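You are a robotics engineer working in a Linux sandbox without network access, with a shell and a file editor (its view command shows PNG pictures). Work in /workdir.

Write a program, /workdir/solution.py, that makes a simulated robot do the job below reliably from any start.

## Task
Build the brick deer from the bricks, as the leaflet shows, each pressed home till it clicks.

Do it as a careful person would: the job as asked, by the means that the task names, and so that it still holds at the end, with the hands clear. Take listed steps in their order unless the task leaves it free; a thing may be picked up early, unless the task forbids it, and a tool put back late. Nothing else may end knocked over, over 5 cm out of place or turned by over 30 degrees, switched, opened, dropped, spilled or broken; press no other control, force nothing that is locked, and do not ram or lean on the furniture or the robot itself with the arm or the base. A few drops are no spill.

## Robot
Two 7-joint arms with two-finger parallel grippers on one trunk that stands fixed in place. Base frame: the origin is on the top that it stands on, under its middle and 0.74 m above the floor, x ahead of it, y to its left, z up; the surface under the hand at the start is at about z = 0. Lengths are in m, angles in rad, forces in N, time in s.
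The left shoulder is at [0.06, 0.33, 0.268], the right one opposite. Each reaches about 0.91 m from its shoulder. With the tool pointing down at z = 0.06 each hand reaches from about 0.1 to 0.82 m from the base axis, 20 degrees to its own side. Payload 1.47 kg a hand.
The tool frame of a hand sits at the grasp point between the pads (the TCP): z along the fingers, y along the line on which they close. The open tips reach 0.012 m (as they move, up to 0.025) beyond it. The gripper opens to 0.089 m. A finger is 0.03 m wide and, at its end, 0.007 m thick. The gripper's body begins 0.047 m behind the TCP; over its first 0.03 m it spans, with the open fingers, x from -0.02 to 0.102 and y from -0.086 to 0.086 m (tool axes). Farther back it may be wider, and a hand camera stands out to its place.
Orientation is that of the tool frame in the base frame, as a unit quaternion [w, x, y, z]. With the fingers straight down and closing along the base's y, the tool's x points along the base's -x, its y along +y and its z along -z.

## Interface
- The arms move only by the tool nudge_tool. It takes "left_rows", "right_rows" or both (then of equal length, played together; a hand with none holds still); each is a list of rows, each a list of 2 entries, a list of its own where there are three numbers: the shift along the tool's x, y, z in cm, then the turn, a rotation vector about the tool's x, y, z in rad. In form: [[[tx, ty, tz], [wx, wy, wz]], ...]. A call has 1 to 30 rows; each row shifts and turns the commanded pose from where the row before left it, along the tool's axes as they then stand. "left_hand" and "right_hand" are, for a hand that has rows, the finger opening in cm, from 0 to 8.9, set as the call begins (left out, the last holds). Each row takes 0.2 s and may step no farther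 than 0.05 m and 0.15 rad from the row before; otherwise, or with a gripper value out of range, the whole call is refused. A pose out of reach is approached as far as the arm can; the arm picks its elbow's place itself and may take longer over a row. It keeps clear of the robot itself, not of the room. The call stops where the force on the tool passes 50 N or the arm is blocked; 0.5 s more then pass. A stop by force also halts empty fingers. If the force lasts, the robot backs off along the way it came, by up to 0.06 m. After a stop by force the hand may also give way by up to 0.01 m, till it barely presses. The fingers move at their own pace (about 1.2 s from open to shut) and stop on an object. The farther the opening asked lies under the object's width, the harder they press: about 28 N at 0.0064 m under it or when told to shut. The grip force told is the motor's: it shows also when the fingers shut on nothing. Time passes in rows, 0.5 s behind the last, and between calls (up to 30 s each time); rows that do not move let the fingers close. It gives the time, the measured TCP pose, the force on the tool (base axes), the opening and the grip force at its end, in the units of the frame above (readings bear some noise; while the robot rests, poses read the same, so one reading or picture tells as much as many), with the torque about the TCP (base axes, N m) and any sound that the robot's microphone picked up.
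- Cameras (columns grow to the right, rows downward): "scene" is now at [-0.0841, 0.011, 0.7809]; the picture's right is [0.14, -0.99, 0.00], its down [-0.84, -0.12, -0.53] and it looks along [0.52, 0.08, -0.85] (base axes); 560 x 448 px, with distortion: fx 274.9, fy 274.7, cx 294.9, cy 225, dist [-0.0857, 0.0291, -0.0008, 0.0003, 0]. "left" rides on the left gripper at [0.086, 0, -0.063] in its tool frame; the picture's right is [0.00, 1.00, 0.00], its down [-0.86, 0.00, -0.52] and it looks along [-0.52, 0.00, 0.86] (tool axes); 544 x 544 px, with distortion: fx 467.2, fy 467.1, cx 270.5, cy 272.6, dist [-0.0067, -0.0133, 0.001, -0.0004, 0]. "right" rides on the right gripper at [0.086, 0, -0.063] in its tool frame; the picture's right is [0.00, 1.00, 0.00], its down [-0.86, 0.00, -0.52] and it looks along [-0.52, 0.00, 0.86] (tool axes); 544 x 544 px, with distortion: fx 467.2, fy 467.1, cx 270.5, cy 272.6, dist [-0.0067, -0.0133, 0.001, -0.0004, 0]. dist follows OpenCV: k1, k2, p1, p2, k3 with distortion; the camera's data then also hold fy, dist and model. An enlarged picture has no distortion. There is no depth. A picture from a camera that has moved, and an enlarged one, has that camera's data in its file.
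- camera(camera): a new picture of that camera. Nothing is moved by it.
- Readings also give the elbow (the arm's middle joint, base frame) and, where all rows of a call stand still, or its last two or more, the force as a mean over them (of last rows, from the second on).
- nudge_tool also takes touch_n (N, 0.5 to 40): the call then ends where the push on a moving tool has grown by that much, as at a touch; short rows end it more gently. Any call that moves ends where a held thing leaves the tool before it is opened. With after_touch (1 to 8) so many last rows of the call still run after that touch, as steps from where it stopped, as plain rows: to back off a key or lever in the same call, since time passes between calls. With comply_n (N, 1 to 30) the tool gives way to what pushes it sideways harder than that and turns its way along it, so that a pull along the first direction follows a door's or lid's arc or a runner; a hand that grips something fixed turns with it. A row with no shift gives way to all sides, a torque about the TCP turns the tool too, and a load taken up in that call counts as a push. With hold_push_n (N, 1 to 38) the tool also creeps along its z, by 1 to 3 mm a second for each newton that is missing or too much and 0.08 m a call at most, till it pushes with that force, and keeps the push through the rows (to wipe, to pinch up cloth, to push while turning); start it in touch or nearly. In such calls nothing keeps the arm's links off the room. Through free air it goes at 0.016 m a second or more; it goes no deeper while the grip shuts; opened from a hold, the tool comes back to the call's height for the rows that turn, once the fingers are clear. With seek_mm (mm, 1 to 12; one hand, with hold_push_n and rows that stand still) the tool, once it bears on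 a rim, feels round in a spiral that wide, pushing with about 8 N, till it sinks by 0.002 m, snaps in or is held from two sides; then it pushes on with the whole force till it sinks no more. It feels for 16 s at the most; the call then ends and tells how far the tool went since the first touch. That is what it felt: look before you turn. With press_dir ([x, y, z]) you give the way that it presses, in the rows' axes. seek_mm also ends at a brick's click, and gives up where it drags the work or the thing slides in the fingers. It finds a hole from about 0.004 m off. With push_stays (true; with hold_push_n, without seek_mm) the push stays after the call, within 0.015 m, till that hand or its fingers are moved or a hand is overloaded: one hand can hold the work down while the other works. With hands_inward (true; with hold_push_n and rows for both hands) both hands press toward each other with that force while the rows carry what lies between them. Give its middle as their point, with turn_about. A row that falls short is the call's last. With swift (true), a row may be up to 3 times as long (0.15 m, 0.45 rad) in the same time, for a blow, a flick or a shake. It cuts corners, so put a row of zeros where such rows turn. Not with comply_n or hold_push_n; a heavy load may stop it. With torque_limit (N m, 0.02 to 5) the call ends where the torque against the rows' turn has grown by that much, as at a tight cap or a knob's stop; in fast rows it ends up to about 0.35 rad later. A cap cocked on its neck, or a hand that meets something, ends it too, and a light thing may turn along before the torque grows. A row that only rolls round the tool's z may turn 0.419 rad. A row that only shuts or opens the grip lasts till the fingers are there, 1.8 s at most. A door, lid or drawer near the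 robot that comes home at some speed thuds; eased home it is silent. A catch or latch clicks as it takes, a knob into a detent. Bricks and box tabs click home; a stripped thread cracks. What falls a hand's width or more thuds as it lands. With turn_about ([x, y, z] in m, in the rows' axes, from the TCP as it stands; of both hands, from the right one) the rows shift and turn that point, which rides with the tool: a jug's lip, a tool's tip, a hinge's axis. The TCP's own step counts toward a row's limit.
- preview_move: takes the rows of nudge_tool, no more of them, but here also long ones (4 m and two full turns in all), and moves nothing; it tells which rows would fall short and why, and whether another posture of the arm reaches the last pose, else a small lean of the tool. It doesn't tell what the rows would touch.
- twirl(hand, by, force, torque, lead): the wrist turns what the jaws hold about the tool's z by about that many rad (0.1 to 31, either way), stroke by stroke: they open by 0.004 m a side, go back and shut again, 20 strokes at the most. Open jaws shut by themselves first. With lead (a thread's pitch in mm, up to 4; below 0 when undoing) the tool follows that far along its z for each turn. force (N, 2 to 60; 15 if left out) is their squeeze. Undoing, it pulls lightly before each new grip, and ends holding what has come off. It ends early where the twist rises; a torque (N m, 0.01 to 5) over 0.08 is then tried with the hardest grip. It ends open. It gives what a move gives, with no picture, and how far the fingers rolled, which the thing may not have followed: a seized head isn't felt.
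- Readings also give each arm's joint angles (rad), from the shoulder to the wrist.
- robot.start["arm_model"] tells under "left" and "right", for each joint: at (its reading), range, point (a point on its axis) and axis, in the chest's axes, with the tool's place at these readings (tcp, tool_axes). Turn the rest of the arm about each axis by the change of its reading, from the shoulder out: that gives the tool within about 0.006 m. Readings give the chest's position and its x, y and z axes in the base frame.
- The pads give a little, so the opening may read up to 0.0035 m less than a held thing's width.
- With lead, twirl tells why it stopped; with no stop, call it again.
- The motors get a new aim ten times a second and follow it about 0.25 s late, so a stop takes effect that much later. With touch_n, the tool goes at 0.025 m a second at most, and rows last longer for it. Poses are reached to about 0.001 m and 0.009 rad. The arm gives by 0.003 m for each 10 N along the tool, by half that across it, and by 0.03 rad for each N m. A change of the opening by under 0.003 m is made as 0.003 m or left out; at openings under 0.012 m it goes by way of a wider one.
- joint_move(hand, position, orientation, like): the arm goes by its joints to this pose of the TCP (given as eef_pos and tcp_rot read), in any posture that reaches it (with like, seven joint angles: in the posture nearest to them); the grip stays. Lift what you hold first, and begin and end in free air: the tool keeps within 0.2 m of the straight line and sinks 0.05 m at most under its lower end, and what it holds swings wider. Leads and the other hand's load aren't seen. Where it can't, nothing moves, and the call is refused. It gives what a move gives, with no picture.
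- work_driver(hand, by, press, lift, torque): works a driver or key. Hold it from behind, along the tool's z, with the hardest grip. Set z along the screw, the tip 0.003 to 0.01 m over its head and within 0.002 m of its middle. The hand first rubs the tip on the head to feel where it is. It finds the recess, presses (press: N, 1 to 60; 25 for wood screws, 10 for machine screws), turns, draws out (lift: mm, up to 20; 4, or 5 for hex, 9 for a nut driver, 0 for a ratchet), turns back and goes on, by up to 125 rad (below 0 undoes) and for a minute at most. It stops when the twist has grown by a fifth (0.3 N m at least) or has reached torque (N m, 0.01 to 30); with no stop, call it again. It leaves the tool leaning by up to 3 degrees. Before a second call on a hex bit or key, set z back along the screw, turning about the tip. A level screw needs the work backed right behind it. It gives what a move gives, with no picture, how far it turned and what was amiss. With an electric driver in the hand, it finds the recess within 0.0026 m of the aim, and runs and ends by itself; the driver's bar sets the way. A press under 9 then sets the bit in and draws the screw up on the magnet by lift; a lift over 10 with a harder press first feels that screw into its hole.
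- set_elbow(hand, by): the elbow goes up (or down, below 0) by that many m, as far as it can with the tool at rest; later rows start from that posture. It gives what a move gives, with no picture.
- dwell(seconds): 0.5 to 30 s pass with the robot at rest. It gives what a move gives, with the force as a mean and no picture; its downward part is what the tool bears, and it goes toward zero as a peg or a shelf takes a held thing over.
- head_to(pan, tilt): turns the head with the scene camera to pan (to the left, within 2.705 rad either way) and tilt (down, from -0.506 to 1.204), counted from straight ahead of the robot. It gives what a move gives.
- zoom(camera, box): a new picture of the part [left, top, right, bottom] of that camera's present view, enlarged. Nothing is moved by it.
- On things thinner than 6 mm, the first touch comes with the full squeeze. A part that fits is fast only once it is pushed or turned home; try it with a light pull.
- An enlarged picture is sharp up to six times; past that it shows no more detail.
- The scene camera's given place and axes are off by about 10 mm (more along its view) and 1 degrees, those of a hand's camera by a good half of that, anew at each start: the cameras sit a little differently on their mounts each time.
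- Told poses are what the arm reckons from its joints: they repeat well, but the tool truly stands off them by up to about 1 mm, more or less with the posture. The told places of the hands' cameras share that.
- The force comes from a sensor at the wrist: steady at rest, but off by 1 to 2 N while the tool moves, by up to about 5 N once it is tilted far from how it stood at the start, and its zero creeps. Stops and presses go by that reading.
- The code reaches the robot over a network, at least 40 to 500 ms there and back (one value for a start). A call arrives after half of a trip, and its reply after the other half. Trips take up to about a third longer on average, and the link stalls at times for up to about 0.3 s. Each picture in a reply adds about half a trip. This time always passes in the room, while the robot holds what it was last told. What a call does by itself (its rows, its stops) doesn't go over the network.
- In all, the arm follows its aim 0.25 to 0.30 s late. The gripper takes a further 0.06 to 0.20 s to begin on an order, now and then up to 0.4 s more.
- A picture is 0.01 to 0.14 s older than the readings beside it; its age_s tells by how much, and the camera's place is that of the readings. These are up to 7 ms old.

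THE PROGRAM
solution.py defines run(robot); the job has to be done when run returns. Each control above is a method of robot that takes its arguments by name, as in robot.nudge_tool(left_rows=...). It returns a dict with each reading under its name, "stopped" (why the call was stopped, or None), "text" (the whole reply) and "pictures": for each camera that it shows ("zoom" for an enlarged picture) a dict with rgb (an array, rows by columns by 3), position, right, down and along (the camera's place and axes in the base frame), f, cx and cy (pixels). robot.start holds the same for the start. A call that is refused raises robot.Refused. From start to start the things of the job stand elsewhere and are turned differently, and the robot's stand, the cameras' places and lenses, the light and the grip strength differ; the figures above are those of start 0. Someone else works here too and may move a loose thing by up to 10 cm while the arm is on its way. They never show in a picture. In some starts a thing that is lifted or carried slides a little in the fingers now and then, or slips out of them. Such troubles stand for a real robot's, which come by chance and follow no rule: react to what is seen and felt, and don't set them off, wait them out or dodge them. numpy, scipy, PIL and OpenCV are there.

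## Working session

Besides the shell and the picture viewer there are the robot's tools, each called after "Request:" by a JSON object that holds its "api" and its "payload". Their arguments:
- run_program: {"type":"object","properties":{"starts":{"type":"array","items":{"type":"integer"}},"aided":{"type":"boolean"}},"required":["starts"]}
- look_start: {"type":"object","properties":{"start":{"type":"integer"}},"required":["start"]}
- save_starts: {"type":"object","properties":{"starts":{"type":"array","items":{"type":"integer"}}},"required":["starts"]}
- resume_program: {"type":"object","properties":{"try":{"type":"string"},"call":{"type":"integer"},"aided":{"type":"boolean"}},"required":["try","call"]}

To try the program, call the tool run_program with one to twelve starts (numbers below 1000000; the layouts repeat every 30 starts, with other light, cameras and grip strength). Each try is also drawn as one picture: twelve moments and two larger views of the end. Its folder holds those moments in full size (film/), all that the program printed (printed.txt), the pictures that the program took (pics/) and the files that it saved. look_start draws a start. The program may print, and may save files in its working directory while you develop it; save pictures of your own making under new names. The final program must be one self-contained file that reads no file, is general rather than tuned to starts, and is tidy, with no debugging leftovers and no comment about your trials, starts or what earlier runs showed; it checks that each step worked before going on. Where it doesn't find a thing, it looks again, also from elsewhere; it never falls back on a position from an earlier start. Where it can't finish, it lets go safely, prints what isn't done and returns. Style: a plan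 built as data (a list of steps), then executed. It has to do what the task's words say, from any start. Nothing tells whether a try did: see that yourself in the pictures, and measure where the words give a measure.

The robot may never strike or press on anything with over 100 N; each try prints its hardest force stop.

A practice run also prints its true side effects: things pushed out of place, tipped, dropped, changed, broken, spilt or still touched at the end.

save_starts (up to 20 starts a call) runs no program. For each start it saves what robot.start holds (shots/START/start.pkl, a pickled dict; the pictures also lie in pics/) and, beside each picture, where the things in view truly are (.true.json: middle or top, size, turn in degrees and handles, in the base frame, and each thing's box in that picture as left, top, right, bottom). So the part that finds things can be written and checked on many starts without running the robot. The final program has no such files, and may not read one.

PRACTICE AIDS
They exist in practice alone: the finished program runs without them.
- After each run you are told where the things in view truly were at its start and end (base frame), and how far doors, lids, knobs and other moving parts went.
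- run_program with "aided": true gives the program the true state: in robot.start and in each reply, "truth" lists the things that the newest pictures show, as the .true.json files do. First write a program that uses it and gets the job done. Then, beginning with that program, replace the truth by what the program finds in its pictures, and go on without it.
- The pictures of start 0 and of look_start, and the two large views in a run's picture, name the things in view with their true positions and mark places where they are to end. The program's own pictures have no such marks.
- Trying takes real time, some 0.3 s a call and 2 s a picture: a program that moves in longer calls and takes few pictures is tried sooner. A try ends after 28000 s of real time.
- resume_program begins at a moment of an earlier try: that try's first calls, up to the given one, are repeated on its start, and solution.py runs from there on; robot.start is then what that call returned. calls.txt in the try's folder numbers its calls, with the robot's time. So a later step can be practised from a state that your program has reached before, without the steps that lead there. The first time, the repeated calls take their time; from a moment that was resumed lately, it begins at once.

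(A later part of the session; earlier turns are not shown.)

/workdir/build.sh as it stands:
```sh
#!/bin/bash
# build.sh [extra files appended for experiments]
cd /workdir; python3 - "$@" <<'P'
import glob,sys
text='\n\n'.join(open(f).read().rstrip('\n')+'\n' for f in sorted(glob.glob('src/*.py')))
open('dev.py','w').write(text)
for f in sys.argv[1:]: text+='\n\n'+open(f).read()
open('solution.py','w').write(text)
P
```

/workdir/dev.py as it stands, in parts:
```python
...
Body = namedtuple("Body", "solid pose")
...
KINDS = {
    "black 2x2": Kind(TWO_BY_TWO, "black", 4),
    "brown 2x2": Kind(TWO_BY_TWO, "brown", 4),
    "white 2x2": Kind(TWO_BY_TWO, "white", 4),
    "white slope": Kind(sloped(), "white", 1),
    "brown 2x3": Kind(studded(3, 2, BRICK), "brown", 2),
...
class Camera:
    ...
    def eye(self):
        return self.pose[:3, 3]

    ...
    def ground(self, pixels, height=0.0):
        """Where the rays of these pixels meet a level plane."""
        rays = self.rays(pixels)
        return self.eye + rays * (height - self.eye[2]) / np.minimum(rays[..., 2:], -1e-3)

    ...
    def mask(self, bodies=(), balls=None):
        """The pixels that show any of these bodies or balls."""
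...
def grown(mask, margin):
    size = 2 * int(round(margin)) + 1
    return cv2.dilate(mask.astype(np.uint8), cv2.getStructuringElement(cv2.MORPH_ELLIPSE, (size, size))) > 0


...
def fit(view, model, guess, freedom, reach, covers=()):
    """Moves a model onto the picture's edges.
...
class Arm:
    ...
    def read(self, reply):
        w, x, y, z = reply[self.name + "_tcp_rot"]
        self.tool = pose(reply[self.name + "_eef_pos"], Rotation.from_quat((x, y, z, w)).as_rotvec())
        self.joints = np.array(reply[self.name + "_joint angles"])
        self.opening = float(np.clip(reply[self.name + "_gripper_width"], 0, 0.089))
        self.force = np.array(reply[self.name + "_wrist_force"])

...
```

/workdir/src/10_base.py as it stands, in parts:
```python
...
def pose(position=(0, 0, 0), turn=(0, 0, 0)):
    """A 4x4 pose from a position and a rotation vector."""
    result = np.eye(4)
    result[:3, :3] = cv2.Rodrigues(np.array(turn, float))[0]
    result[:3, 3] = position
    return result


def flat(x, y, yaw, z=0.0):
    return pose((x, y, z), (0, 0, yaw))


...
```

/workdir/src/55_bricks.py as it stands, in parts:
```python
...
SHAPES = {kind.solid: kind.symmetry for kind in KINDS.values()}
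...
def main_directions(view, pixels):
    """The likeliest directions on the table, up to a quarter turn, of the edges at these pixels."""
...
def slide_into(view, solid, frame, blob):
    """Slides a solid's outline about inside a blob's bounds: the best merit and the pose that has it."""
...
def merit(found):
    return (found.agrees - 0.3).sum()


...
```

```bash
cd /workdir && cat src/40_arms.py src/45_rig.py
```

```text
# ---------------------------------------------------------------- the arms

# Balls that cover an upright arm: link, then x, y (towards the other arm) and z from the shoulder, and radius.
LINK_BALLS = np.array([
    (0, 0, 0, -0.265, 0.06), (0, 0, 0, -0.2, 0.05), (0, 0, 0, -0.14, 0.05), (0, 0, 0, -0.07, 0.05),
    (0, 0, 0, 0, 0.055), (1, 0, 0.075, 0, 0.052), (1, 0, 0.08, 0.06, 0.048), (1, 0, 0.075, 0.135, 0.05),
    (1, 0, 0, 0.135, 0.052), (1, 0, 0, 0.19, 0.048), (2, 0.02, 0, 0.245, 0.05), (2, 0.0525, 0, 0.293, 0.052),
    (3, 0.0525, -0.072, 0.293, 0.048), (3, 0.015, -0.072, 0.345, 0.045), (3, -0.025, -0.07, 0.4, 0.047),
    (3, -0.025, 0, 0.41, 0.045), (3, -0.025, 0, 0.47, 0.042), (4, -0.025, -0.005, 0.52, 0.042),
    (4, -0.025, -0.045, 0.575, 0.038), (4, -0.025, -0.055, 0.6355, 0.04), (5, -0.025, 0, 0.6355, 0.043),
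    (5, -0.065, 0, 0.635, 0.043), (5, -0.101, 0, 0.63, 0.045), (5, -0.101, 0, 0.69, 0.042)])
TRUNK_BALLS = slice(0, 10)
OUTER_BALLS = slice(19, None)
SWIVELS = (0.0, -0.35, 0.35, -0.7, 0.7, -1.1, 1.1)
PARKED = (-0.04, -0.42, 0.3, 1.28, 0.14, 2.2)


def downward(point, yaw, lean=0.0):
    """A tool pose with the fingers down and the camera towards yaw; lean tips the fingers to the camera's side."""
    return flat(point[0], point[1], yaw, point[2]) @ pose(turn=(np.pi, 0, 0)) @ pose(turn=(0, lean, 0))


def hand_balls(opening):
    """Balls (x, y, z, radius in the tool frame) that cover the gripper, its fingers and its camera."""
    half, tip = opening / 2, finger_reach(opening)
    balls = [(0, 0, -0.14, 0.042), (0.086, 0, -0.066, 0.022), (0.07, 0, -0.095, 0.016), (0.05, 0, -0.125, 0.016)]
    for side in (-1, 1):
        balls += [(0, side * 0.018, -0.1, 0.04), (0, side * 0.02, -0.066, 0.024),
                  (0, side * (half + 0.022), tip - 0.07, 0.022), (0, side * (half + 0.014), tip - 0.048, 0.016),
                  (0, side * (half + 0.008), tip - 0.03, 0.008), (0, side * (half + 0.007), tip - 0.019, 0.007)]
        balls += [(x, side * (half + 0.004), tip - back, 0.004)
                  for x in (-0.011, -0.004, 0.004, 0.011) for back in (0.004, 0.012, 0.022)]
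    return np.array(balls)


def solid_balls(body):
    """Balls that fill a brick."""
    radius = min(body.solid.size.min(), PITCH) / 2
    spans = [np.linspace(low + radius, high - radius, int(round((high - low) / PITCH + 0.1)) or 1)
             for low, high in zip(body.solid.low, body.solid.high)]
    centres = apply(body.pose, list(itertools.product(*spans)))
    return np.c_[centres, np.full(len(centres), radius + 0.003)]


class Arm:
    """Kinematics of one arm, for many postures at once, and what is known of its state."""

    def __init__(self, name, start):
        model, chest = start["arm_model"][name], np.array(start["chest position"])
        self.name = name
        self.side = 1 if name == "left" else -1
        self.axes, self.points = unit(np.array(model["axis"])), np.array(model["point"]) + chest
        upright = self.frames(-np.array([model["at"]]))[0]
        self.axes = np.einsum("nij,nj->ni", upright[:, :3, :3], self.axes)
        self.points = np.einsum("nij,nj->ni", upright[:, :3, :3], self.points) + upright[:, :3, 3]
        tool = pose(np.array(model["tcp"]) + chest)
        tool[:3, :3] = Rotation.from_matrix(np.transpose(model["tool_axes"])).as_matrix()
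        self.tip = upright[-1] @ tool
        self.shoulder = self.points[0]
        self.limits = np.array(model["range"]) + np.outer((0.08, 0.08, 0.08, 0.05, 0.08, 0.08, 0.15), (1, -1))
        self.limits[3, 0] = 0.56
        self.read(start)
        self.lens = start["pictures"][name]
        self.mount = inverse(self.tool) @ told_pose(self.lens)
        self.correction = np.eye(4)
        self.tint = np.ones(3)
        self.calibrated = False
        self.held = None

    def read(self, reply):
        w, x, y, z = reply[self.name + "_tcp_rot"]
        self.tool = pose(reply[self.name + "_eef_pos"], Rotation.from_quat((x, y, z, w)).as_rotvec())
        self.joints = np.array(reply[self.name + "_joint angles"])
        self.opening = float(np.clip(reply[self.name + "_gripper_width"], 0, 0.089))
        self.force = np.array(reply[self.name + "_wrist_force"])

    def frames(self, joints):
        result = np.zeros((len(joints), 7, 4, 4))
        result[..., 3, 3] = 1
        skew = np.cross(np.eye(3)[None], self.axes[:, None])
        sine, cosine = np.sin(joints)[..., None, None], np.cos(joints)[..., None, None]
        result[..., :3, :3] = np.eye(3) + sine * skew + (1 - cosine) * (skew @ skew)
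        result[..., :3, 3] = self.points - np.einsum("nkij,kj->nki", result[..., :3, :3], self.points)
        for i in range(1, 7):
            result[:, i] = result[:, i - 1] @ result[:, i]
        return result

    def tools(self, joints):
        return self.frames(joints)[:, -1] @ self.tip

    def converge(self, joints, goals, rounds, keep_swivel=False):
        """Steps towards the goals with the least joint motion, as the robot does; also tells which arrived."""
        for count in range(rounds + 1):
            frames = self.frames(joints)
            tools = frames[:, -1] @ self.tip
            twist = goals[:, :3, :3] @ tools[:, :3, :3].transpose(0, 2, 1)
            error = np.c_[goals[:, :3, 3] - tools[:, :3, 3], 0.3 * turn_of(twist)]
            remaining = np.abs(error).max(1)
            if count == rounds or remaining.max() < 1e-5:
                break
            axes = np.einsum("nkij,kj->nki", frames[..., :3, :3], self.axes)
            points = np.einsum("nkij,kj->nki", frames[..., :3, :3], self.points) + frames[..., :3, 3]
            rates = np.concatenate([np.cross(axes, tools[:, None, :3, 3] - points), 0.3 * axes], 2)
            if keep_swivel:
                rates[:, 2] = 0
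            damping = (1e-6 + 0.02 * np.minimum(remaining, 0.1))[:, None, None] * np.eye(6)
            step = (rates @ np.linalg.solve(rates.transpose(0, 2, 1) @ rates + damping, error[..., None]))[..., 0]
            joints = joints + step * np.minimum(1, 0.5 / np.maximum(np.abs(step).max(1, keepdims=True), 1e-9))
            joints[:, :6] = np.clip(joints[:, :6], *self.limits[:6].T)
        return joints, (remaining < 3e-4) & (np.abs(joints[:, 6]) < self.limits[6, 1])

    def postures(self, goals, swivels=SWIVELS):
        """Elbow-up postures that reach the goals, and the goal that each belongs to."""
        goals = np.array(goals).reshape(-1, 4, 4)
        wrists = goals[:, :3, 3] - 0.247 * goals[:, :3, 2] - self.shoulder
        which = np.repeat(np.flatnonzero(np.linalg.norm(wrists, axis=1) < 0.725), len(swivels))
        if not len(which):
            return np.zeros((0, 7)), which
        joints = np.tile((0.0, 0.1, 0.0, 1.9, 0.0, 1.0, 0.0), (len(which), 1))
        joints[:, 2] = np.resize(swivels, len(which))
        joints[:, 0] = np.arctan2(wrists[which, 1], wrists[which, 0]) * self.axes[0, 2] - joints[:, 2]
        rest = self.tools(joints)[:, :3, :3].transpose(0, 2, 1) @ goals[which, :3, :3]
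        joints[:, 6] = np.arctan2(rest[:, 1, 0] - rest[:, 0, 1], rest[:, 0, 0] + rest[:, 1, 1]) * self.axes[6, 2]
        joints, _ = self.converge(joints, goals[which], 22, True)
        joints[:, 6] = (joints[:, 6] + np.pi) % (2 * np.pi) - np.pi
        joints, arrived = self.converge(joints, goals[which], 0, True)
        return joints[arrived], which[arrived]

    def balls(self, joints, opening, held=None):
        """Centres (postures x balls x 3) and radii of the balls that cover the arm and what it holds."""
        frames = self.frames(joints)
        links = frames[:, LINK_BALLS[:, 0].astype(int)]
        upright = self.shoulder + LINK_BALLS[:, 1:4] * (1, -self.side, 1)
        arm = np.einsum("nkij,kj->nki", links[..., :3, :3], upright) + links[..., :3, 3]
        local = hand_balls(opening) if held is None else np.vstack([hand_balls(opening), solid_balls(held)])
        tools = frames[:, -1] @ self.tip
        hand = local[:, :3] @ tools[:, :3, :3].transpose(0, 2, 1) + tools[:, None, :3, 3]
        return np.concatenate([arm, hand], 1), np.r_[LINK_BALLS[:, 4], local[:, 3]]

    def parked(self):
        return np.r_[PARKED, np.clip(self.joints[6], *self.limits[6])]

    def cover(self, joints, margin):
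        centres, radii = self.balls(joints[None], self.opening, self.held)
        return np.c_[centres[0], radii + margin]

    def camera(self, tool):
        return Camera(self.lens, tool @ self.mount @ self.correction)

    def facing(self, target, distance, yaw, lean):
        """A tool pose from which the hand's camera has the target in the middle of its picture."""
        tool = downward((0, 0, 0), yaw, lean)
        return pose(target - apply(tool @ self.mount, (0, 0, distance))) @ tool

    def effort(self, first, second):
        return np.linalg.norm((second - first) * (1.5, 1.5, 1, 1, 0.6, 0.6, 0.4), axis=-1)


# ---------------------------------------------------------------- keeping clear of things

Box = namedtuple("Box", "pose half margin")

ROOM_LOW, ROOM_HIGH = np.array((-0.36, -0.85, -1.0)), np.array((1.1, 0.85, 0.95))
TRAVEL_CLEARANCE = 0.008


def head_post(pan):
    """Boxes and balls that cover the post, which turns with the head."""
    frame = flat(0, 0, pan)
    boxes = [Box(frame @ pose((0, 0, 0.03)), (0.046, 0.046, 0.03), 0.006),
             Box(frame @ pose((0, 0, 0.107)), (0.092, 0.024, 0.018), 0.008)]
    pole = np.linspace((0.01, 0, 0.1, 0.035), (-0.16, 0, 0.7, 0.035), 16)
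    balls = np.vstack([pole, (-0.13, 0, 0.8, 0.14)])
    return boxes, np.c_[apply(frame, balls[:, :3]), balls[:, 3]]


def box_around(body, margin=0.001):
    low, high = body.solid.hull.min(0), body.solid.hull.max(0)
    return Box(body.pose @ pose((low + high) / 2), (high - low) / 2, margin)


def box_distance(box, points):
    beyond = np.abs(apply(inverse(box.pose), points)) - box.half
    return np.linalg.norm(np.maximum(beyond, 0), axis=-1) + np.minimum(beyond.max(-1), 0) - box.margin


class Space:
    """What one arm has to keep clear of, with a given opening and load."""

    def __init__(self, arm, boxes, balls, opening, held=None):
        self.arm, self.opening, self.held = arm, opening, held
        self.boxes, self.balls = boxes, balls

    def clearance(self, joints):
        """The least distance from anything, up to 5 cm, for each posture."""
        centres, radii = self.arm.balls(joints, self.opening, self.held)
        trunk, outer = centres[:, TRUNK_BALLS], centres[:, OUTER_BALLS]
        own = np.linalg.norm(outer[:, :, None] - trunk[:, None], axis=3) - radii[OUTER_BALLS, None] - radii[TRUNK_BALLS]
        centres, radii = centres[:, 5:], radii[5:]
        room = np.minimum(centres - ROOM_LOW, ROOM_HIGH - centres).min(2)
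        room = np.minimum(room, centres[..., 2] + np.where(radii < 0.012, 0.004, -0.004)) - radii
        points, sizes, room = centres.reshape(-1, 3), np.tile(radii, len(joints)), np.minimum(room, 0.05).ravel()
        for box in self.boxes:
            span = np.linalg.norm(box.half) + box.margin + 0.11
            near = np.flatnonzero(((points - box.pose[:3, 3]) ** 2).sum(1) < span ** 2)
            room[near] = np.minimum(room[near], box_distance(box, points[near]) - sizes[near])
        balls = self.balls[:, :3]
        apart = np.sqrt(np.maximum((points ** 2).sum(1)[:, None] + (balls ** 2).sum(1) - 2 * points @ balls.T, 0))
        room = np.minimum(room, (apart - self.balls[:, 3]).min(1) - sizes)
        return np.minimum(room.reshape(len(joints), -1).min(1), own.min((1, 2)) - 0.015)

    def glide(self, joints, goals):
        """Follows straight moves of the tool: the postures at their ends and the least clearance on the way."""
        starts, room = self.arm.tools(joints), self.clearance(joints)
        shifts = goals[:, :3, 3] - starts[:, :3, 3]
        turns = turn_of(goals[:, :3, :3] @ starts[:, :3, :3].transpose(0, 2, 1))
        steps = int(max(np.linalg.norm(shifts, axis=1).max() / 0.012, np.linalg.norm(turns, axis=1).max() / 0.1)) + 1
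        joints = joints.copy()
        for part in np.linspace(0, 1, steps + 1)[1:]:
            going = np.flatnonzero(room > 0)
            if not len(going):
                break
            between = starts[going].copy()
            between[:, :3, :3] = Rotation.from_rotvec(part * turns[going]).as_matrix() @ between[:, :3, :3]
            between[:, :3, 3] += part * shifts[going]
            joints[going], arrived = self.arm.converge(joints[going], between, 4)
            room[going] = np.where(arrived, np.minimum(room[going], self.clearance(joints[going])), -1)
        return joints, room

    def joins(self, first, second):
        """Whether a straight move of the joints is clear; from a tight spot it must not get any tighter."""
        steps = int(np.abs((second - first) * (1.5, 1.5, 1, 1, 0.6, 0.6, 0.3)).max() / 0.03) + 3
        path = np.linspace(first, second, steps)
        wanted = min(TRAVEL_CLEARANCE, self.clearance(path[[0, -1]]).min() - 0.001)
        return self.clearance(path[2::5]).min() > wanted and self.clearance(path).min() > wanted

    def route(self, first, last, attempt=0):
        """Postures to go through from one posture to another, or None."""
        if self.joins(first, last):
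            return [last]
        ends = np.array([first, last])
        nodes = [ends]
        for height in (0.04, 0.1, 0.2, 0.3):
            tools = raised(self.arm.tools(ends), height)
            nodes += [self.arm.converge(ends, tools, 12)[0], self.arm.converge(ends, tools, 12, True)[0]]
        chance = np.random.default_rng(attempt)
        blend = first + chance.random((260, 1)) * (last - first)
        spread = chance.normal(size=(260, 7)) * chance.uniform(0.1, 0.7 + 0.2 * attempt, (260, 1))
        nodes = np.clip(np.vstack(nodes + [blend + spread * (1, 1, 0.7, 1, 0.5, 1, 1)]), *self.arm.limits.T)
        usable = (self.clearance(nodes) > TRAVEL_CLEARANCE + 0.003) & (self.arm.tools(nodes)[:, 2, 2] < -0.3)
        nodes = np.vstack([ends, nodes[2:][usable[2:]]])
        costs = self.arm.effort(nodes[:, None], nodes[None]) + 0.4
        costs[0, 1] = costs[1, 0] = 0
        checked = set()
        for _ in range(250):
            before = dijkstra(costs, indices=0, return_predecessors=True)[1]
            chain = [1]
            while before[chain[0]] >= 0:
                chain.insert(0, before[chain[0]])
            if chain[0] != 0:
                break
            for a, b in zip(chain, chain[1:]):
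                if (a, b) not in checked and not self.joins(nodes[a], nodes[b]):
                    costs[a, b] = costs[b, a] = 0
                    break
                checked.add((a, b))
            else:
                return list(nodes[chain[1:]])
        return None
# ---------------------------------------------------------------- the robot's controls

STILL = [[0.0, 0.0, 0.0], [0.0, 0.0, 0.0]]
WIDE_OPEN = 0.089


class Setback(Exception):
    """Something did not go as planned; the step may be tried again."""


class Rig:
    """Calls the robot's controls and keeps the arms' state up to date."""

    def __init__(self, robot):
        self.robot = robot
        self.arms = [Arm(name, robot.start) for name in ("left", "right")]
        self.pan, self.tilt = robot.start["head pan, tilt"]

    def other(self, arm):
        return self.arms[1 - self.arms.index(arm)]

    def call(self, control, **arguments):
        try:
            reply = getattr(self.robot, control)(**arguments)
        except self.robot.Refused as refusal:
            raise Setback(f"{control} was refused: {refusal}") from refusal
        for arm in self.arms:
            arm.read(reply)
        self.pan, self.tilt = reply["head pan, tilt"]
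        return reply

    def play(self, arm, rows, opening=None, **options):
        if opening is not None:
            options[arm.name + "_hand"] = float(np.clip(100 * opening, 0, 100 * WIDE_OPEN))
        return self.call("nudge_tool", **{arm.name + "_rows": rows}, **options)

    def glide(self, arm, goal, step=0.04, rest=2, **options):
        """Moves the tool in a straight line."""
        distance, angle = gap(arm.tool, goal)
        count = min(int(max(distance / step, angle / 0.12)) + 1, 30 - rest)
        turn = turn_of(inverse(arm.tool) @ goal) / count
        shift = 100 * (goal[:3, 3] - arm.tool[:3, 3]) / count
        rows = [[((arm.tool @ pose(turn=i * turn))[:3, :3].T @ shift).tolist(), turn.tolist()] for i in range(count)]
        return self.play(arm, rows + [STILL] * rest, **options)

    def set_fingers(self, arm, opening):
        return self.play(arm, [STILL] * 2, opening)

    def swing(self, arm, joints):
        """Moves the joints in a straight line, in pieces short enough for the robot to keep to it."""
        pieces = int(np.abs(joints - arm.joints)[:6].max() / 1.0) + 1
        for posture in np.linspace(arm.joints, joints, pieces + 1)[1:]:
            tool = arm.tools(posture[None])[0]
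            x, y, z, w = Rotation.from_matrix(tool[:3, :3]).as_quat().tolist()
            reply = self.call("joint_move", hand=arm.name, position=tool[:3, 3].tolist(), orientation=[w, x, y, z],
                              like=posture.tolist())
            if reply["stopped"]:
                raise Setback(f"the {arm.name} arm was stopped: {reply['stopped']}")

    def picture(self, camera, box=None):
        if box is None:
            return self.robot.camera(camera=camera)["pictures"][camera]
        return self.robot.zoom(camera=camera, box=[int(edge) for edge in box])["pictures"]["zoom"]

    def look(self, arm, box=None):
        return View(self.picture(arm.name, box), arm.correction, arm.tint)
```

```bash
cd /workdir && cat src/50_room.py src/55_bricks.py
```

```text
# ---------------------------------------------------------------- finding the leaflet, the wall, the cup and the base

# The leaflet's frame stands on the table under its middle, with x towards the wall.
LEAFLET = Solid([(-0.0965, 0), (0.0965, 0), (0.0375, 0.265)], 0.42, spacing=0.008)
SHEET = pose((-0.0965, 0, 0), (0, 0.468, 0))
SHEET_GREENS = [(0.148, 0.218), (0.048, 0.207), (-0.052, 0.205), (-0.149, 0.203), (0.151, 0.117), (-0.037, 0.033),
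                (-0.117, 0.055), (-0.15, 0.07), (-0.15, 0.024)]
WALL_BEHIND_LEAFLET = 0.11


def on_sheet(places):
    return apply(SHEET, np.c_[np.zeros(len(places)), places])


def flat_grid(frame, xs, ys, yaws):
    turns = np.array([flat(0, 0, yaw) for yaw in yaws])
    frames = np.tile(turns, (len(xs) * len(ys), 1, 1))
    frames[:, :2, 3] = np.repeat(list(itertools.product(xs, ys)), len(yaws), 0)
    return frame @ frames


def spread(frames, points):
    return points @ frames[:, :3, :3].transpose(0, 2, 1) + frames[:, None, :3, 3]


def edge_scores(view, frames, points, tangents):
    """How well each placing of an outline lies on the picture's edges, from -1 to 1; hidden parts count as 0."""
    placed = spread(frames, points)
    pixels = view.project(placed)
    strength = view.edge_strength(pixels, view.normals(placed, tangents @ frames[:, :3, :3].transpose(0, 2, 1)))
    return ((strength - 2) / (strength + 2) * view.clear(pixels)).mean(1)


def find_leaflet(view):
    """The leaflet's pose by its print, its green pictures and its border, or None."""
    grey = view.smooth.mean(2)
    printed = cv2.GaussianBlur(np.minimum(view.slope / (cv2.blur(grey, (9, 9)) + 10), 0.15), (0, 0), 3)
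    paper = cv2.GaussianBlur(cv2.dilate(grey, np.ones((3, 3))), (0, 0), 2) / np.median(grey[~view.blocked])
    inked = np.minimum(printed / 0.08, 1) * np.clip(paper, 0, 1) - 0.4
    green = np.clip(cv2.GaussianBlur(np.clip(view.greenness(), 0, 0.1), (0, 0), 2.5) / 0.04, 0, 1)
    inked, green = (np.float32(layer * ~view.blocked) for layer in (inked, green))
    inside = on_sheet(list(itertools.product(np.linspace(-0.185, 0.185, 8), np.linspace(0.025, 0.27, 5))))
    around = on_sheet([(y, z) for y in np.linspace(-0.2, 0.2, 5) for z in (-0.045, 0.34)]
                      + [(y, z) for y in (-0.25, 0.25) for z in np.linspace(0.02, 0.28, 4)])

    def likeness(frames):
        return (sample(inked, view.project(spread(frames, inside))).mean(1)
                - 0.5 * sample(inked, view.project(spread(frames, around))).mean(1)
                + 0.4 * sample(green, view.project(spread(frames, on_sheet(SHEET_GREENS)))).mean(1))

    frames = flat_grid(np.eye(4), np.arange(-0.2, 0.95, 0.03), np.arange(-0.75, 0.76, 0.03), np.arange(42) * np.pi / 21)
    frames = frames[(unit(frames[:, :3, 3]) * frames[:, :3, 0]).sum(1) > 0.3]
    scores = np.concatenate([likeness(part) for part in np.array_split(frames, 8)])
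    best = frames[scores.argmax()]
    for shift, turn in ((0.036, 0.18), (0.012, 0.06)):
        lines = outline(view, [Body(LEAFLET, np.eye(4))], best)
        front = np.flatnonzero(np.abs(apply(inverse(SHEET), lines.points)[:, 0]) < 0.002)[::2]
        shifts = np.linspace(-shift, shift, 19)
        frames = flat_grid(best, shifts, shifts, np.linspace(-turn, turn, 13))
        scores = likeness(frames) + edge_scores(view, frames, lines.points[front], lines.tangents[front])
        best = frames[scores.argmax()]
    return best, scores.max()


def find_wall(view, leaflet):
    """The foot of the wall behind the leaflet; it runs as the table's front edge and its ends do."""
    along = np.linspace(-0.5, 0.5, 60)[:, None]
    front = flat_grid(np.eye(4), np.arange(-0.9, -0.6, 0.003), [0], [0])
    ends = [flat_grid(np.eye(4), [-0.35], side * np.arange(0.48, 0.84, 0.003), [np.pi / 2]) for side in (-1, 1)]

    def straightness(turn):
        return sum(edge_scores(view, leaflet @ flat(0, 0, turn) @ frames, along * (0, length, 0),
                               np.tile((0, 1.0, 0), (len(along), 1))).max()
                   for frames, length in ((front, 1.1), (ends[0], 0.7), (ends[1], 0.7)))

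    turn = max(np.radians(np.arange(-16, 16.1, 0.5)), key=straightness)
    return leaflet @ flat(0, 0, turn) @ pose((WALL_BEHIND_LEAFLET, 0, 0))


def table_tint(view, bare):
    """The camera's colour cast, taken from the grey table."""
    colour = np.median(view.rgb[bare], axis=0) + 1
    return colour / colour.mean()


def find_cups(view, allowed):
    """The places of yellow things that are bigger than a brick."""
    red, green, blue = np.moveaxis(view.smooth, -1, 0)
    yellow = allowed & (green > 2.2 * blue + 10) & (red > green) & (red < 1.6 * green)
    places = [view.ground(blob.mean(0), 0.055) for blob in blobs(yellow, 40)]
    return [flat(x, y, 0) for x, y, _ in places]


def find_base(view, allowed):
    """A rough pose of the green base plate and whether the view shows all of it, or None."""
    green = cv2.morphologyEx(np.uint8(allowed & (view.greenness() > 0.07)), cv2.MORPH_OPEN, np.ones((3, 3)))
    parts = [view.ground(blob, PLATE)[:, :2] for blob in blobs(green, 30)]
    if not parts:
        return None
    points = np.vstack([part for part in parts if np.linalg.norm(part.mean(0) - parts[0].mean(0)) < 0.13])
    (x, y), sides, angle = cv2.minAreaRect(np.float32(1000 * points))
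    if max(sides) < 50:
        return None
    whole = 148 < max(sides) < 180 and 86 < min(sides) < 115
    return flat(x / 1000, y / 1000, np.radians(angle + 90 * (sides[1] > sides[0]))), whole


def mount_correction(sightings, frame):
    """How a hand's camera sits off its told place, from the told poses and the base as seen from each of them."""

    def errors(values):
        correction, base = pose(values[:3], values[3:6]), frame @ flat(*values[6:])
        result = [values[:3] / 0.008, values[3:6] / 0.015]
        for told, seen in sightings:
            off = inverse(base) @ told @ correction @ seen
            result += [off[:3, 3] / 0.0007, turn_of(off) / 0.003]
        return np.concatenate(result)

    values = least_squares(errors, np.zeros(9), x_scale=0.01).x
    return pose(values[:3], values[3:6]), frame @ flat(*values[6:])
# ---------------------------------------------------------------- finding loose bricks

SHAPES = {kind.solid: kind.symmetry for kind in KINDS.values()}
ON_TABLE = (0.004, 0.004, 0.0004, 0.002, 0.002, 0.12)


def main_directions(view, pixels):
    """The likeliest directions on the table, up to a quarter turn, of the edges at these pixels."""
    xx, xy, yy = view.tensor[pixels[:, 1], pixels[:, 0]].T
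    angle = np.arctan2(2 * xy, xx - yy) / 2
    along = view.ground(pixels + np.c_[-np.sin(angle), np.cos(angle)], 0.015) - view.ground(pixels, 0.015)
    yaws = np.arctan2(along[:, 1], along[:, 0])
    weights = np.minimum(np.sqrt(xx + yy), 12 * view.noise) ** 2
    trials = np.radians(np.arange(90))
    votes = np.exp(6 * (np.cos(4 * (yaws - trials[:, None])) - 1)) @ weights
    peaks = np.flatnonzero((votes >= np.roll(votes, 1)) & (votes > np.roll(votes, -1)) & (votes > 0.55 * votes.max()))
    return trials[peaks[np.argsort(-votes[peaks])][:2]]


def slide_into(view, solid, frame, blob):
    """Slides a solid's outline about inside a blob's bounds: the best merit and the pose that has it."""
    scale = view.scale(frame[:3, 3])
    corners = view.project(apply(frame, solid.hull))
    low = blob.min(0) - corners.min(0) - 0.005 * scale
    high = blob.max(0) - corners.max(0) + 0.005 * scale
    if (high < low).any():
        return -np.inf, frame
    step = max(1.5, 0.0012 * scale)
    shifts = np.dstack(np.meshgrid(*map(np.arange, low, high + step, (step, step)))).reshape(-1, 2)
    lines = outline(view, [Body(solid, np.eye(4))], frame)
    placed = apply(frame, lines.points[::2])
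    normals = view.normals(placed, lines.tangents[::2] @ frame[:3, :3].T)
    strength = view.edge_strength(view.project(placed) + shifts[:, None], normals) ** 2
    merits = (strength / (strength + 20) - 0.25).sum(1)
    middle = apply(frame, solid.middle)
    return merits.max(), pose(view.ground(view.project(middle) + shifts[merits.argmax()], middle[2]) - middle) @ frame


def merit(found):
    return (found.agrees - 0.3).sum()


def explain(view, blob, covers):
    """The solid and the fit that explain most of a blob's edges, or None."""
    x, y, _ = view.ground(blob.mean(0), 0.012)
    yaws = main_directions(view, blob)
    guesses = [(*slide_into(view, solid, flat(x, y, yaw + quarter * np.pi / 2), blob), solid)
               for solid, symmetry in SHAPES.items() for yaw in yaws for quarter in range(4 // symmetry)]
    guesses = sorted((guess for guess in guesses if guess[0] > 0), key=lambda guess: -guess[0])
    fits = [(solid, fit(view, [Body(solid, np.eye(4))], frame, ON_TABLE, 0.002, covers))
            for value, frame, solid in guesses[:4] if value > 0.4 * guesses[0][0]]
    return max(fits, key=lambda pair: merit(pair[1]), default=None)


def colour_facts(view, body):
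    scale = view.scale(body.pose[:3, 3])
    inside = view.mask([body])
    ring = grown(inside, 0.016 * scale) & ~grown(inside, 0.008 * scale) & ~view.blocked
    core = ~grown(~inside, max(1, 0.0008 * scale)) & ~view.blocked
    colours = view.smooth[core] / np.median(view.smooth[ring], axis=0)
    return colours


def find_bricks(view, allowed, covers):
    """The loose bricks that the view shows wholly, as (solid, fit), and the blobs that are left unexplained."""
    scale = view.scale(view.ground(view.centre))
    edges = allowed & (view.slope > 3.5 * view.noise + 0.008 * view.smooth.mean(2))
    busy = binary_fill_holes(~grown(~grown(edges, 0.004 * scale), 0.004 * scale)) & allowed
    least = (0.009 * scale) ** 2
    waiting, found, left = blobs(busy, least), [], []
    while waiting:
        blob = waiting.pop()
        best = explain(view, blob, covers) if np.ptp(view.ground(blob), axis=0).max() < 0.22 else None
        if best is None or best[1].support < 0.42:
            left.append(blob)
            continue
        body = Body(best[0], best[1].pose)
        halo = grown(view.mask([body]), 0.003 * view.scale(body.pose[:3, 3]) + 1)
        whole = np.zeros_like(busy)
        whole[blob[:, 1], blob[:, 0]] = True
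        rest = blobs(whole & ~halo, least)
        cut = not view.clear(np.argwhere(grown(whole, 0.002 * scale))[:, ::-1]).all()
        if (cut and rest) or view.clear(np.argwhere(halo)[:, ::-1]).mean() < 0.98 or (whole & halo).sum() < 0.5 * halo.sum():
            left.append(blob)
        else:
            found.append(best)
            waiting += rest
    return found, left
```

```bash
cd /workdir && cat dv.py t5.py t4.py e2.py
```

```text
import json,pickle,glob,sys,time
from dev import *
np.set_printoptions(precision=4,suppress=True,linewidth=170)
def load(f):
    c=json.load(open(f[:-4]+'.json')); c['rgb']=cv2.imread(f)[...,::-1].copy(); return c
def drawfit(img,view,ft,sc=1):
    uv=view.project(apply(ft.pose,ft.outline.points))
    for (u,v),a in zip(uv,ft.agrees):
        cv2.circle(img,(int(((u+.5)*sc-.5)*16),int(((v+.5)*sc-.5)*16)),16,(0,255,255) if a>0.4 else (0,0,255),-1,cv2.LINE_AA,4)
def canvas(view,sc=1): return cv2.resize(view.rgb[...,::-1],None,fx=sc,fy=sc,interpolation=cv2.INTER_CUBIC)
def grid(ims,n,f='/tmp/a.png'):
    ims=list(ims)
    while len(ims)%n: ims.append(ims[0]*0)
    cv2.imwrite(f,np.vstack([np.hstack(ims[i:i+n]) for i in range(0,len(ims),n)]))
def p6(T): return np.r_[T[:3,3]*1000,np.degrees(turn_of(T))].round(2)
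NAMES={'black two-by-two brick':'black 2x2','brown two-by-two brick':'brown 2x2','white two-by-two brick':'white 2x2','white two-by-two sloped brick':'white slope','brown two-by-three brick':'brown 2x3','brown two-by-six brick':'brown 2x6','brown two-by-four building plate':'brown 2x4 plate','beige one-by-two brick':'beige 1x2','beige one-by-four building plate':'beige 1x4 plate','green base plate':'base'}
def truth(s):
    th={}
    for k in [s]+[int(d.split('/')[1]) for d in glob.glob('shots/*') if int(d.split('/')[1])%30==s%30]:
      for f in glob.glob(f'shots/{k}/pics/*.true.json'):
        for t in json.load(open(f))['things']:
            if not any(n==t['name'] and np.hypot(c[0]-t['centre'][0],c[1]-t['centre'][1])<.025 for n,c in th): th[(t['name'],tuple(t['centre']))]=t
    return [(NAMES.get(t['name'],t['name']),flat(t['centre'][0],t['centre'][1],np.radians(t['yaw']))) for t in th.values()]
def start(s): return pickle.load(open(f'shots/{s}/start.pkl','rb'))
def blocked_of(st,v,pad=0.018):
    balls=[head_post(st['head pan, tilt'][0])[1]]
    for n in ('left','right'):
        a=Arm(n,st); c,r=a.balls(a.joints[None],a.opening); balls.append(np.c_[c[0],r+pad])
    return v.ball_mask(np.vstack(balls))
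def true_room(s):
    L=dict(truth(s))['leaflet']@flat(0,0,np.pi/2)
    yaw=np.round(yaw_of(L)/(np.pi/4))*np.pi/4
    return L,flat(L[0,3],L[1,3],yaw)@pose((0.12,0,0))
def rundata(d):
    s=int(d.split('start')[1]); st=start(s); fs=sorted(glob.glob(d+'/pics/*.png'))[3:]
    return s,st,fs
from dv import *
import pickle
rows=[]; ims=[]; tt=0; nw=0; n=0
def prep(pic,a,st,s,C,tint):
    v=View(pic,C,tint); L,W=true_room(s); tool=v.told@inverse(a.mount)
    bx,bl=head_post(st['head pan, tilt'][0])
    balls=[bl[:-1]]+[Arm(n,st).cover(a.parked(),.015)[:5] for n in ('left','right')]
    post=[Body(block(2*b.half[0]+.02,2*b.half[1]+.02,2*b.half[2]+.01,spacing=.02),b.pose@pose((0,0,-b.half[2]))) for b in bx]
    v.blocked=grown(v.mask(fingers(tool,.089)+[Body(LEAFLET,L)]+post,np.vstack(balls)),5)
    loc=apply(inverse(W),v.ground(v.pixels()))
    return v,(loc[...,0]<-.03)&(loc[...,0]>-.82)&(np.abs(loc[...,1])<.58)&~v.blocked
for d in sorted(glob.glob('runs/01[67]_*')):
    s,st,fs=rundata(d); tr=truth(s); base=dict(tr)['base']
    for name in ('left','right'):
        a=Arm(name,st); pics=[(f,load(f)) for f in fs if name in f]
        v,al=prep(pics[0][1],a,st,s,np.eye(4),1.); tint=table_tint(v,al); sg=[]
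        for f,pic in pics[:2]:
            v,al=prep(pic,a,st,s,np.eye(4),tint); b=find_base(v,al)
            if b is None or not b[1]: print('base?',f,b); continue
            g=b[0] if abs(np.linalg.norm(turn_of(inverse(base)@b[0])))<1.5 else b[0]@flat(0,0,np.pi)
            ft=fit(v,[Body(BASE,np.eye(4))],g,(.005,.005,.008,.02,.02,.03),.004); sg.append((v.told,inverse(v.pose)@ft.pose))
            if ft.support<.45: print('support',f,ft.support)
        C,B=mount_correction(sg,base) if sg else (np.eye(4),base)
        for f,pic in pics:
            t0=time.time(); v,al=prep(pic,a,st,s,C,tint)
            bb=Body(BASE,max([fit(v,[Body(BASE,np.eye(4))],pose((x,y,0))@B,(.004,.004,.0005,.002,.002,.03),.004) for x in (-.008,0,.008) for y in (-.008,0,.008)],key=lambda f:f.support).pose); t0=time.time()
            al&=~grown(v.mask([bb]),.003*v.scale(B[:3,3])+2)
            found,left=find_bricks(v,al,[bb]); tt+=time.time()-t0; n+=1
            im=canvas(v); im[~al]=im[~al]//2; bad=False; got=set()
            for solid,ft in found:
                drawfit(im,v,ft)
                i,(k,p)=min([(i,t) for i,t in enumerate(tr) if t[0] in KINDS],key=lambda t:np.linalg.norm(t[1][1][:3,3]-ft.pose[:3,3]))
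                e=inverse(p)@ft.pose; q=360/KINDS[k].symmetry; ey=(np.degrees(yaw_of(e))+q/2)%q-q/2; got.add(i)
                ok=KINDS[k].solid is solid and np.linalg.norm(e[:3,3])<.017 and abs(ey)<5
                if not ok: bad=True; nw+=1; (nw<25) and print('WRONG',f[9:],k,solid.size,p6(e)[[0,1,5]],round(ft.support,2))
                else: rows.append((k,f,ft.support,v.scale(p[:3,3]),np.linalg.norm(e[:3,3]),ey,colour_facts(v,Body(solid,ft.pose))))
            for b in left: im[b[:,1],b[:,0],0]=255
            for i,(k,p) in enumerate(tr):
                if k in KINDS and i not in got:
                    halo=grown(v.mask([Body(KINDS[k].solid,p)]),.008*v.scale(p[:3,3]))
                    if halo.any() and v.clear(np.argwhere(halo)[:,::-1]).all(): bad=True; print('MISSED',f,k,round(v.scale(p[:3,3]))); cv2.circle(im,tuple(np.int32(v.project(p[:3,3]))),40,(0,0,255),2)
            if bad: ims.append(im)
print(nw,len(rows),'time',tt/n); pickle.dump(rows,open('/tmp/rows.pkl','wb'))
for k in KINDS:
    r=[x for x in rows if x[0]==k]; print(k,len(r),np.percentile([x[2] for x in r],[0,10,50]).round(2),np.percentile([x[4] for x in r],[50,100]).round(4),np.abs([x[5] for x in r]).max().round(1))
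if ims: grid(ims[:9],3)
from dv import *
for d in sorted(glob.glob('runs/01[67]_*')):
    s,st,fs=rundata(d); pic=load(fs[0]); v=View(pic)
    g=v.ground(v.pixels()); bare=(np.abs(g[...,0]-.3)<.15)&(np.abs(g[...,1])<.2)
    v=View(pic,tint=table_tint(v,bare))
    balls=[head_post(st['head pan, tilt'][0])[1]]
    for n in ('left','right'):
        a=Arm(n,st); balls.append(a.cover(a.parked(),.015))
    v.blocked=v.mask(balls=np.vstack(balls))
    L,sc=find_leaflet(v); W=find_wall(v,L); TL,TW=true_room(s)
    loc=apply(inverse(W),g); allowed=(loc[...,0]<0.15)&(loc[...,0]>-.85)&(np.abs(loc[...,1])<.85)&~v.blocked&~grown(v.mask([Body(LEAFLET,L)]),6)
    cups=find_cups(v,allowed); b=find_base(v,allowed&(loc[...,0]<-.05)); tr=dict(truth(s))
    print(s,p6(inverse(TL)@L)[[0,1,5]],round(sc,2),'wall',p6(inverse(TW)@W)[[0,5]],'cup',[c[:2,3] for c in cups],tr.get('plastic cup',np.eye(4))[:2,3],'base',p6(inverse(tr['base'])@b[0])[[0,1,5]],b[1])
import json,time
LOG=open('log.txt','w')
def log(*a): print(*a,file=LOG,flush=True)
def run(robot):
    rig=Rig(robot); t0=time.time()
    key=str([round(x,2) for x in robot.start['right_eef_pos']])
    for a in rig.arms:
        rig.swing(a,a.parked()); log(a.joints,a.parked())
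    rig.picture('scene'); rig.picture('scene',[130,80,430,340])
    th=min(TRUTH,key=lambda t:np.abs(np.array(t['key'])-np.r_[robot.start['left_eef_pos'],robot.start['right_eef_pos']]).sum())
    L,W=np.array(th['L']),np.array(th['W']); things=[(k,np.array(p)) for k,p in th['things']]
    bx,bl=head_post(rig.pan)
    bx+=[Box(L@SHEET@pose((.06,0,.1485)),(.06,.21,.1485),0.015),Box(W@pose((.5,0,.5)),(.5,2,1),0)]
    rng=np.random.default_rng(int(robot.start['pictures']['scene']['rgb'].sum())%1000)
    bricks=[p for k,p in things if k in KINDS]; base=[p for k,p in things if k=='base'][0]
    for a in rig.arms:
        o=rig.other(a)
        sp=Space(a,bx,np.vstack([bl,o.cover(o.joints,.012)]),.089)
        near=sorted(bricks,key=lambda p:np.linalg.norm(p[:3,3]-a.shoulder)+rng.random()*.4)
        for target,d,leans in [(base,.27,(.54,.25))]*2+[(near[0],.5,(.54,.25,0)),(near[4],.45,(.54,.25,0))]+[(p,.18,(0,)) for p in near[:4]]:
            goals=[a.facing(target[:3,3],d,y,l) for y in np.arange(12)*np.pi/6 for l in leans]
            J,w=a.postures(goals,(0,.4,-.4))
            if not len(J): continue
            J=J[sp.clearance(J)>.02]
            if not len(J): continue
            j=J[np.argmin(a.effort(a.joints,J)*.3+np.abs(J[:,2])+rng.random(len(J))*1.5)]
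            t=time.time(); r=sp.route(a.joints,j)
            if r is None: log('no route'); continue
            t=time.time()-t
            try:
                for q in r: rig.swing(a,q)
            except Setback as e: log('SETBACK',e); print(e); continue
            log(a.name,d,len(r),round(t,2),np.abs(a.joints-j).max().round(3),gap(a.tool,a.tools(j[None])[0]))
            rig.picture(a.name)
        for q in sp.route(a.joints,a.parked()): rig.swing(a,q)
```

```bash
cd /workdir && python3 - <<'P'
import re
s=open('src/55_bricks.py').read()
s=s.replace('''def explain(view, blob, covers):
    """The solid and the fit that explain most of a blob's edges, or None."""
    x, y, _ = view.ground(blob.mean(0), 0.012)
    yaws = main_directions(view, blob)
    guesses = [(*slide_into(view, solid, flat(x, y, yaw + quarter * np.pi / 2), blob), solid)
               for solid, symmetry in SHAPES.items() for yaw in yaws for quarter in range(4 // symmetry)]
    guesses = sorted((guess for guess in guesses if guess[0] > 0), key=lambda guess: -guess[0])
    fits = [(solid, fit(view, [Body(solid, np.eye(4))], frame, ON_TABLE, 0.002, covers))
            for value, frame, solid in guesses[:4] if value > 0.4 * guesses[0][0]]
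    return max(fits, key=lambda pair: merit(pair[1]), default=None)


def colour_facts(view, body):
    scale = view.scale(body.pose[:3, 3])
    inside = view.mask([body])
    ring = grown(inside, 0.016 * scale) & ~grown(inside, 0.008 * scale) & ~view.blocked
    core = ~grown(~inside, max(1, 0.0008 * scale)) & ~view.blocked
    colours = view.smooth[core] / np.median(view.smooth[ring], axis=0)
    return colours
''','''def colour_of(view, body, table):
    """The name of a body's colour, judged against the table's."""
    core = ~grown(~view.mask([body]), 1.5) & ~view.blocked
    if core.sum() < 20:
        return None
    red, green, blue = (view.smooth[core] / table).T
    if np.mean((red - green) / (red + green + 0.1) - (green - blue) / (green + blue + 0.1)) < -0.042:
        return "beige"
    if np.percentile(red + green + blue, 15) > 3 * 0.62:
        return "white"
    return "brown" if np.percentile((red - blue) / (red + blue + 0.1), 75) > 0.135 else "black"


def explain(view, blob, covers, table):
    """The kind of brick and the fit that explain most of a blob's edges, or None."""
    x, y, _ = view.ground(blob.mean(0), 0.012)
    yaws = main_directions(view, blob)
    guesses = [(*slide_into(view, solid, flat(x, y, yaw + quarter * np.pi / 2), blob), solid)
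               for solid, symmetry in SHAPES.items() for yaw in yaws for quarter in range(4 // symmetry)]
    guesses = sorted((guess for guess in guesses if guess[0] > 0), key=lambda guess: -guess[0])
    fits = []
    for value, frame, solid in guesses[:8]:
        if len(fits) < 4 and value > 0.3 * guesses[0][0]:
            name = KIND_NAMES.get((solid, colour_of(view, Body(solid, frame), table)))
            if name:
                fits.append((name, fit(view, [Body(solid, np.eye(4))], frame, ON_TABLE, 0.002, covers)))
    return max(fits, key=lambda pair: merit(pair[1]), default=None)
''')
s=s.replace('''ON_TABLE =''','''KIND_NAMES = {(kind.solid, kind.colour): name for name, kind in KINDS.items()}
ON_TABLE =''')
s=s.replace('''    edges = allowed & (view.slope > 3.5 * view.noise + 0.008 * view.smooth.mean(2))
''','''    ridges = cv2.morphologyEx(view.slope, cv2.MORPH_TOPHAT, cv2.getStructuringElement(cv2.MORPH_ELLIPSE, (7, 7)))
    edges = allowed & (ridges > 2.5 * view.noise + 0.006 * view.smooth.mean(2))
''')
s=s.replace('''        best = explain(view, blob, covers) if np.ptp(view.ground(blob), axis=0).max() < 0.22 else None
''','''        whole = np.zeros_like(busy)
        whole[blob[:, 1], blob[:, 0]] = True
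        around = grown(whole, 0.012 * scale) & allowed & ~grown(busy, 0.004 * scale)
        best = None
        if around.any() and np.ptp(view.ground(blob), axis=0).max() < 0.22:
            best = explain(view, blob, covers, np.median(view.smooth[around], axis=0) + 1)
''')
s=s.replace('''        body = Body(best[0], best[1].pose)
''','''        body = Body(KINDS[best[0]].solid, best[1].pose)
''')
s=s.replace('''        whole = np.zeros_like(busy)
        whole[blob[:, 1], blob[:, 0]] = True
        rest =''','''        rest =''')
s=s.replace("as (solid, fit)","as (kind, fit)")
open('src/55_bricks.py','w').write(s)
t=open('t5.py').read()
t=t.replace("for solid,ft in found:","for nm,ft in found:").replace("ok=KINDS[k].solid is solid and","ok=k==nm and").replace("k,solid.size,","k,'as',nm,").replace(",colour_facts(v,Body(solid,ft.pose))","")
open('t5.py','w').write(t)
P
./build.sh && time python3 t5.py
```

```text
MISSED runs/016_start58/pics/036_right.png brown 2x2 918
MISSED runs/016_start58/pics/049_right.png beige 1x2 1969
MISSED runs/017_start1/pics/044_right.png brown 2x3 1050
WRONG start1/pics/056_right.png white 2x2 as white slope [-2.12 -3.96 90.68] 0.58
WRONG start22/pics/014_left.png beige 1x4 plate as beige 1x4 plate [ 17.47  -9.32 179.  ] 0.62
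MISSED runs/017_start22/pics/014_left.png brown 2x6 860
MISSED runs/017_start25/pics/015_left.png beige 1x2 846
WRONG start25/pics/040_right.png black 2x2 as beige 1x4 plate [-70.13 -55.45 101.74] 0.47
MISSED runs/017_start39/pics/051_right.png beige 1x4 plate 2199
WRONG start51/pics/009_left.png beige 1x4 plate as beige 1x2 [-15.21  -6.87 179.99] 0.49
MISSED runs/017_start51/pics/015_left.png brown 2x2 918
WRONG start8/pics/012_left.png brown 2x2 as black 2x2 [ 42.1  138.43  -1.83] 0.58
WRONG start8/pics/014_left.png brown 2x2 as black 2x2 [ 41.72 139.05  -1.33] 0.58
MISSED runs/017_start8/pics/016_left.png black 2x2 2579
MISSED runs/017_start8/pics/030_right.png white 2x2 1568
MISSED runs/017_start8/pics/032_right.png brown 2x4 plate 936
6 323 time 0.25723467016578616
black 2x2 41 [0.5  0.59 0.67] [0.0024 0.0142] 1.7
brown 2x2 62 [0.5  0.57 0.7 ] [0.0037 0.0141] 2.2
white 2x2 16 [0.5  0.62 0.7 ] [0.0046 0.0093] 0.9
white slope 19 [0.55 0.58 0.68] [0.0046 0.0116] 0.7
brown 2x3 18 [0.43 0.47 0.66] [0.0055 0.0117] 1.4
brown 2x6 22 [0.49 0.5  0.69] [0.0019 0.0091] 1.6
brown 2x4 plate 37 [0.46 0.52 0.69] [0.0026 0.0143] 1.4
beige 1x2 50 [0.51 0.63 0.72] [0.0032 0.0141] 2.0
beige 1x4 plate 58 [0.53 0.6  0.72] [0.0027 0.0146] 1.6
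real	2m39.015s
user	2m48.430s
sys	0m1.359s
```

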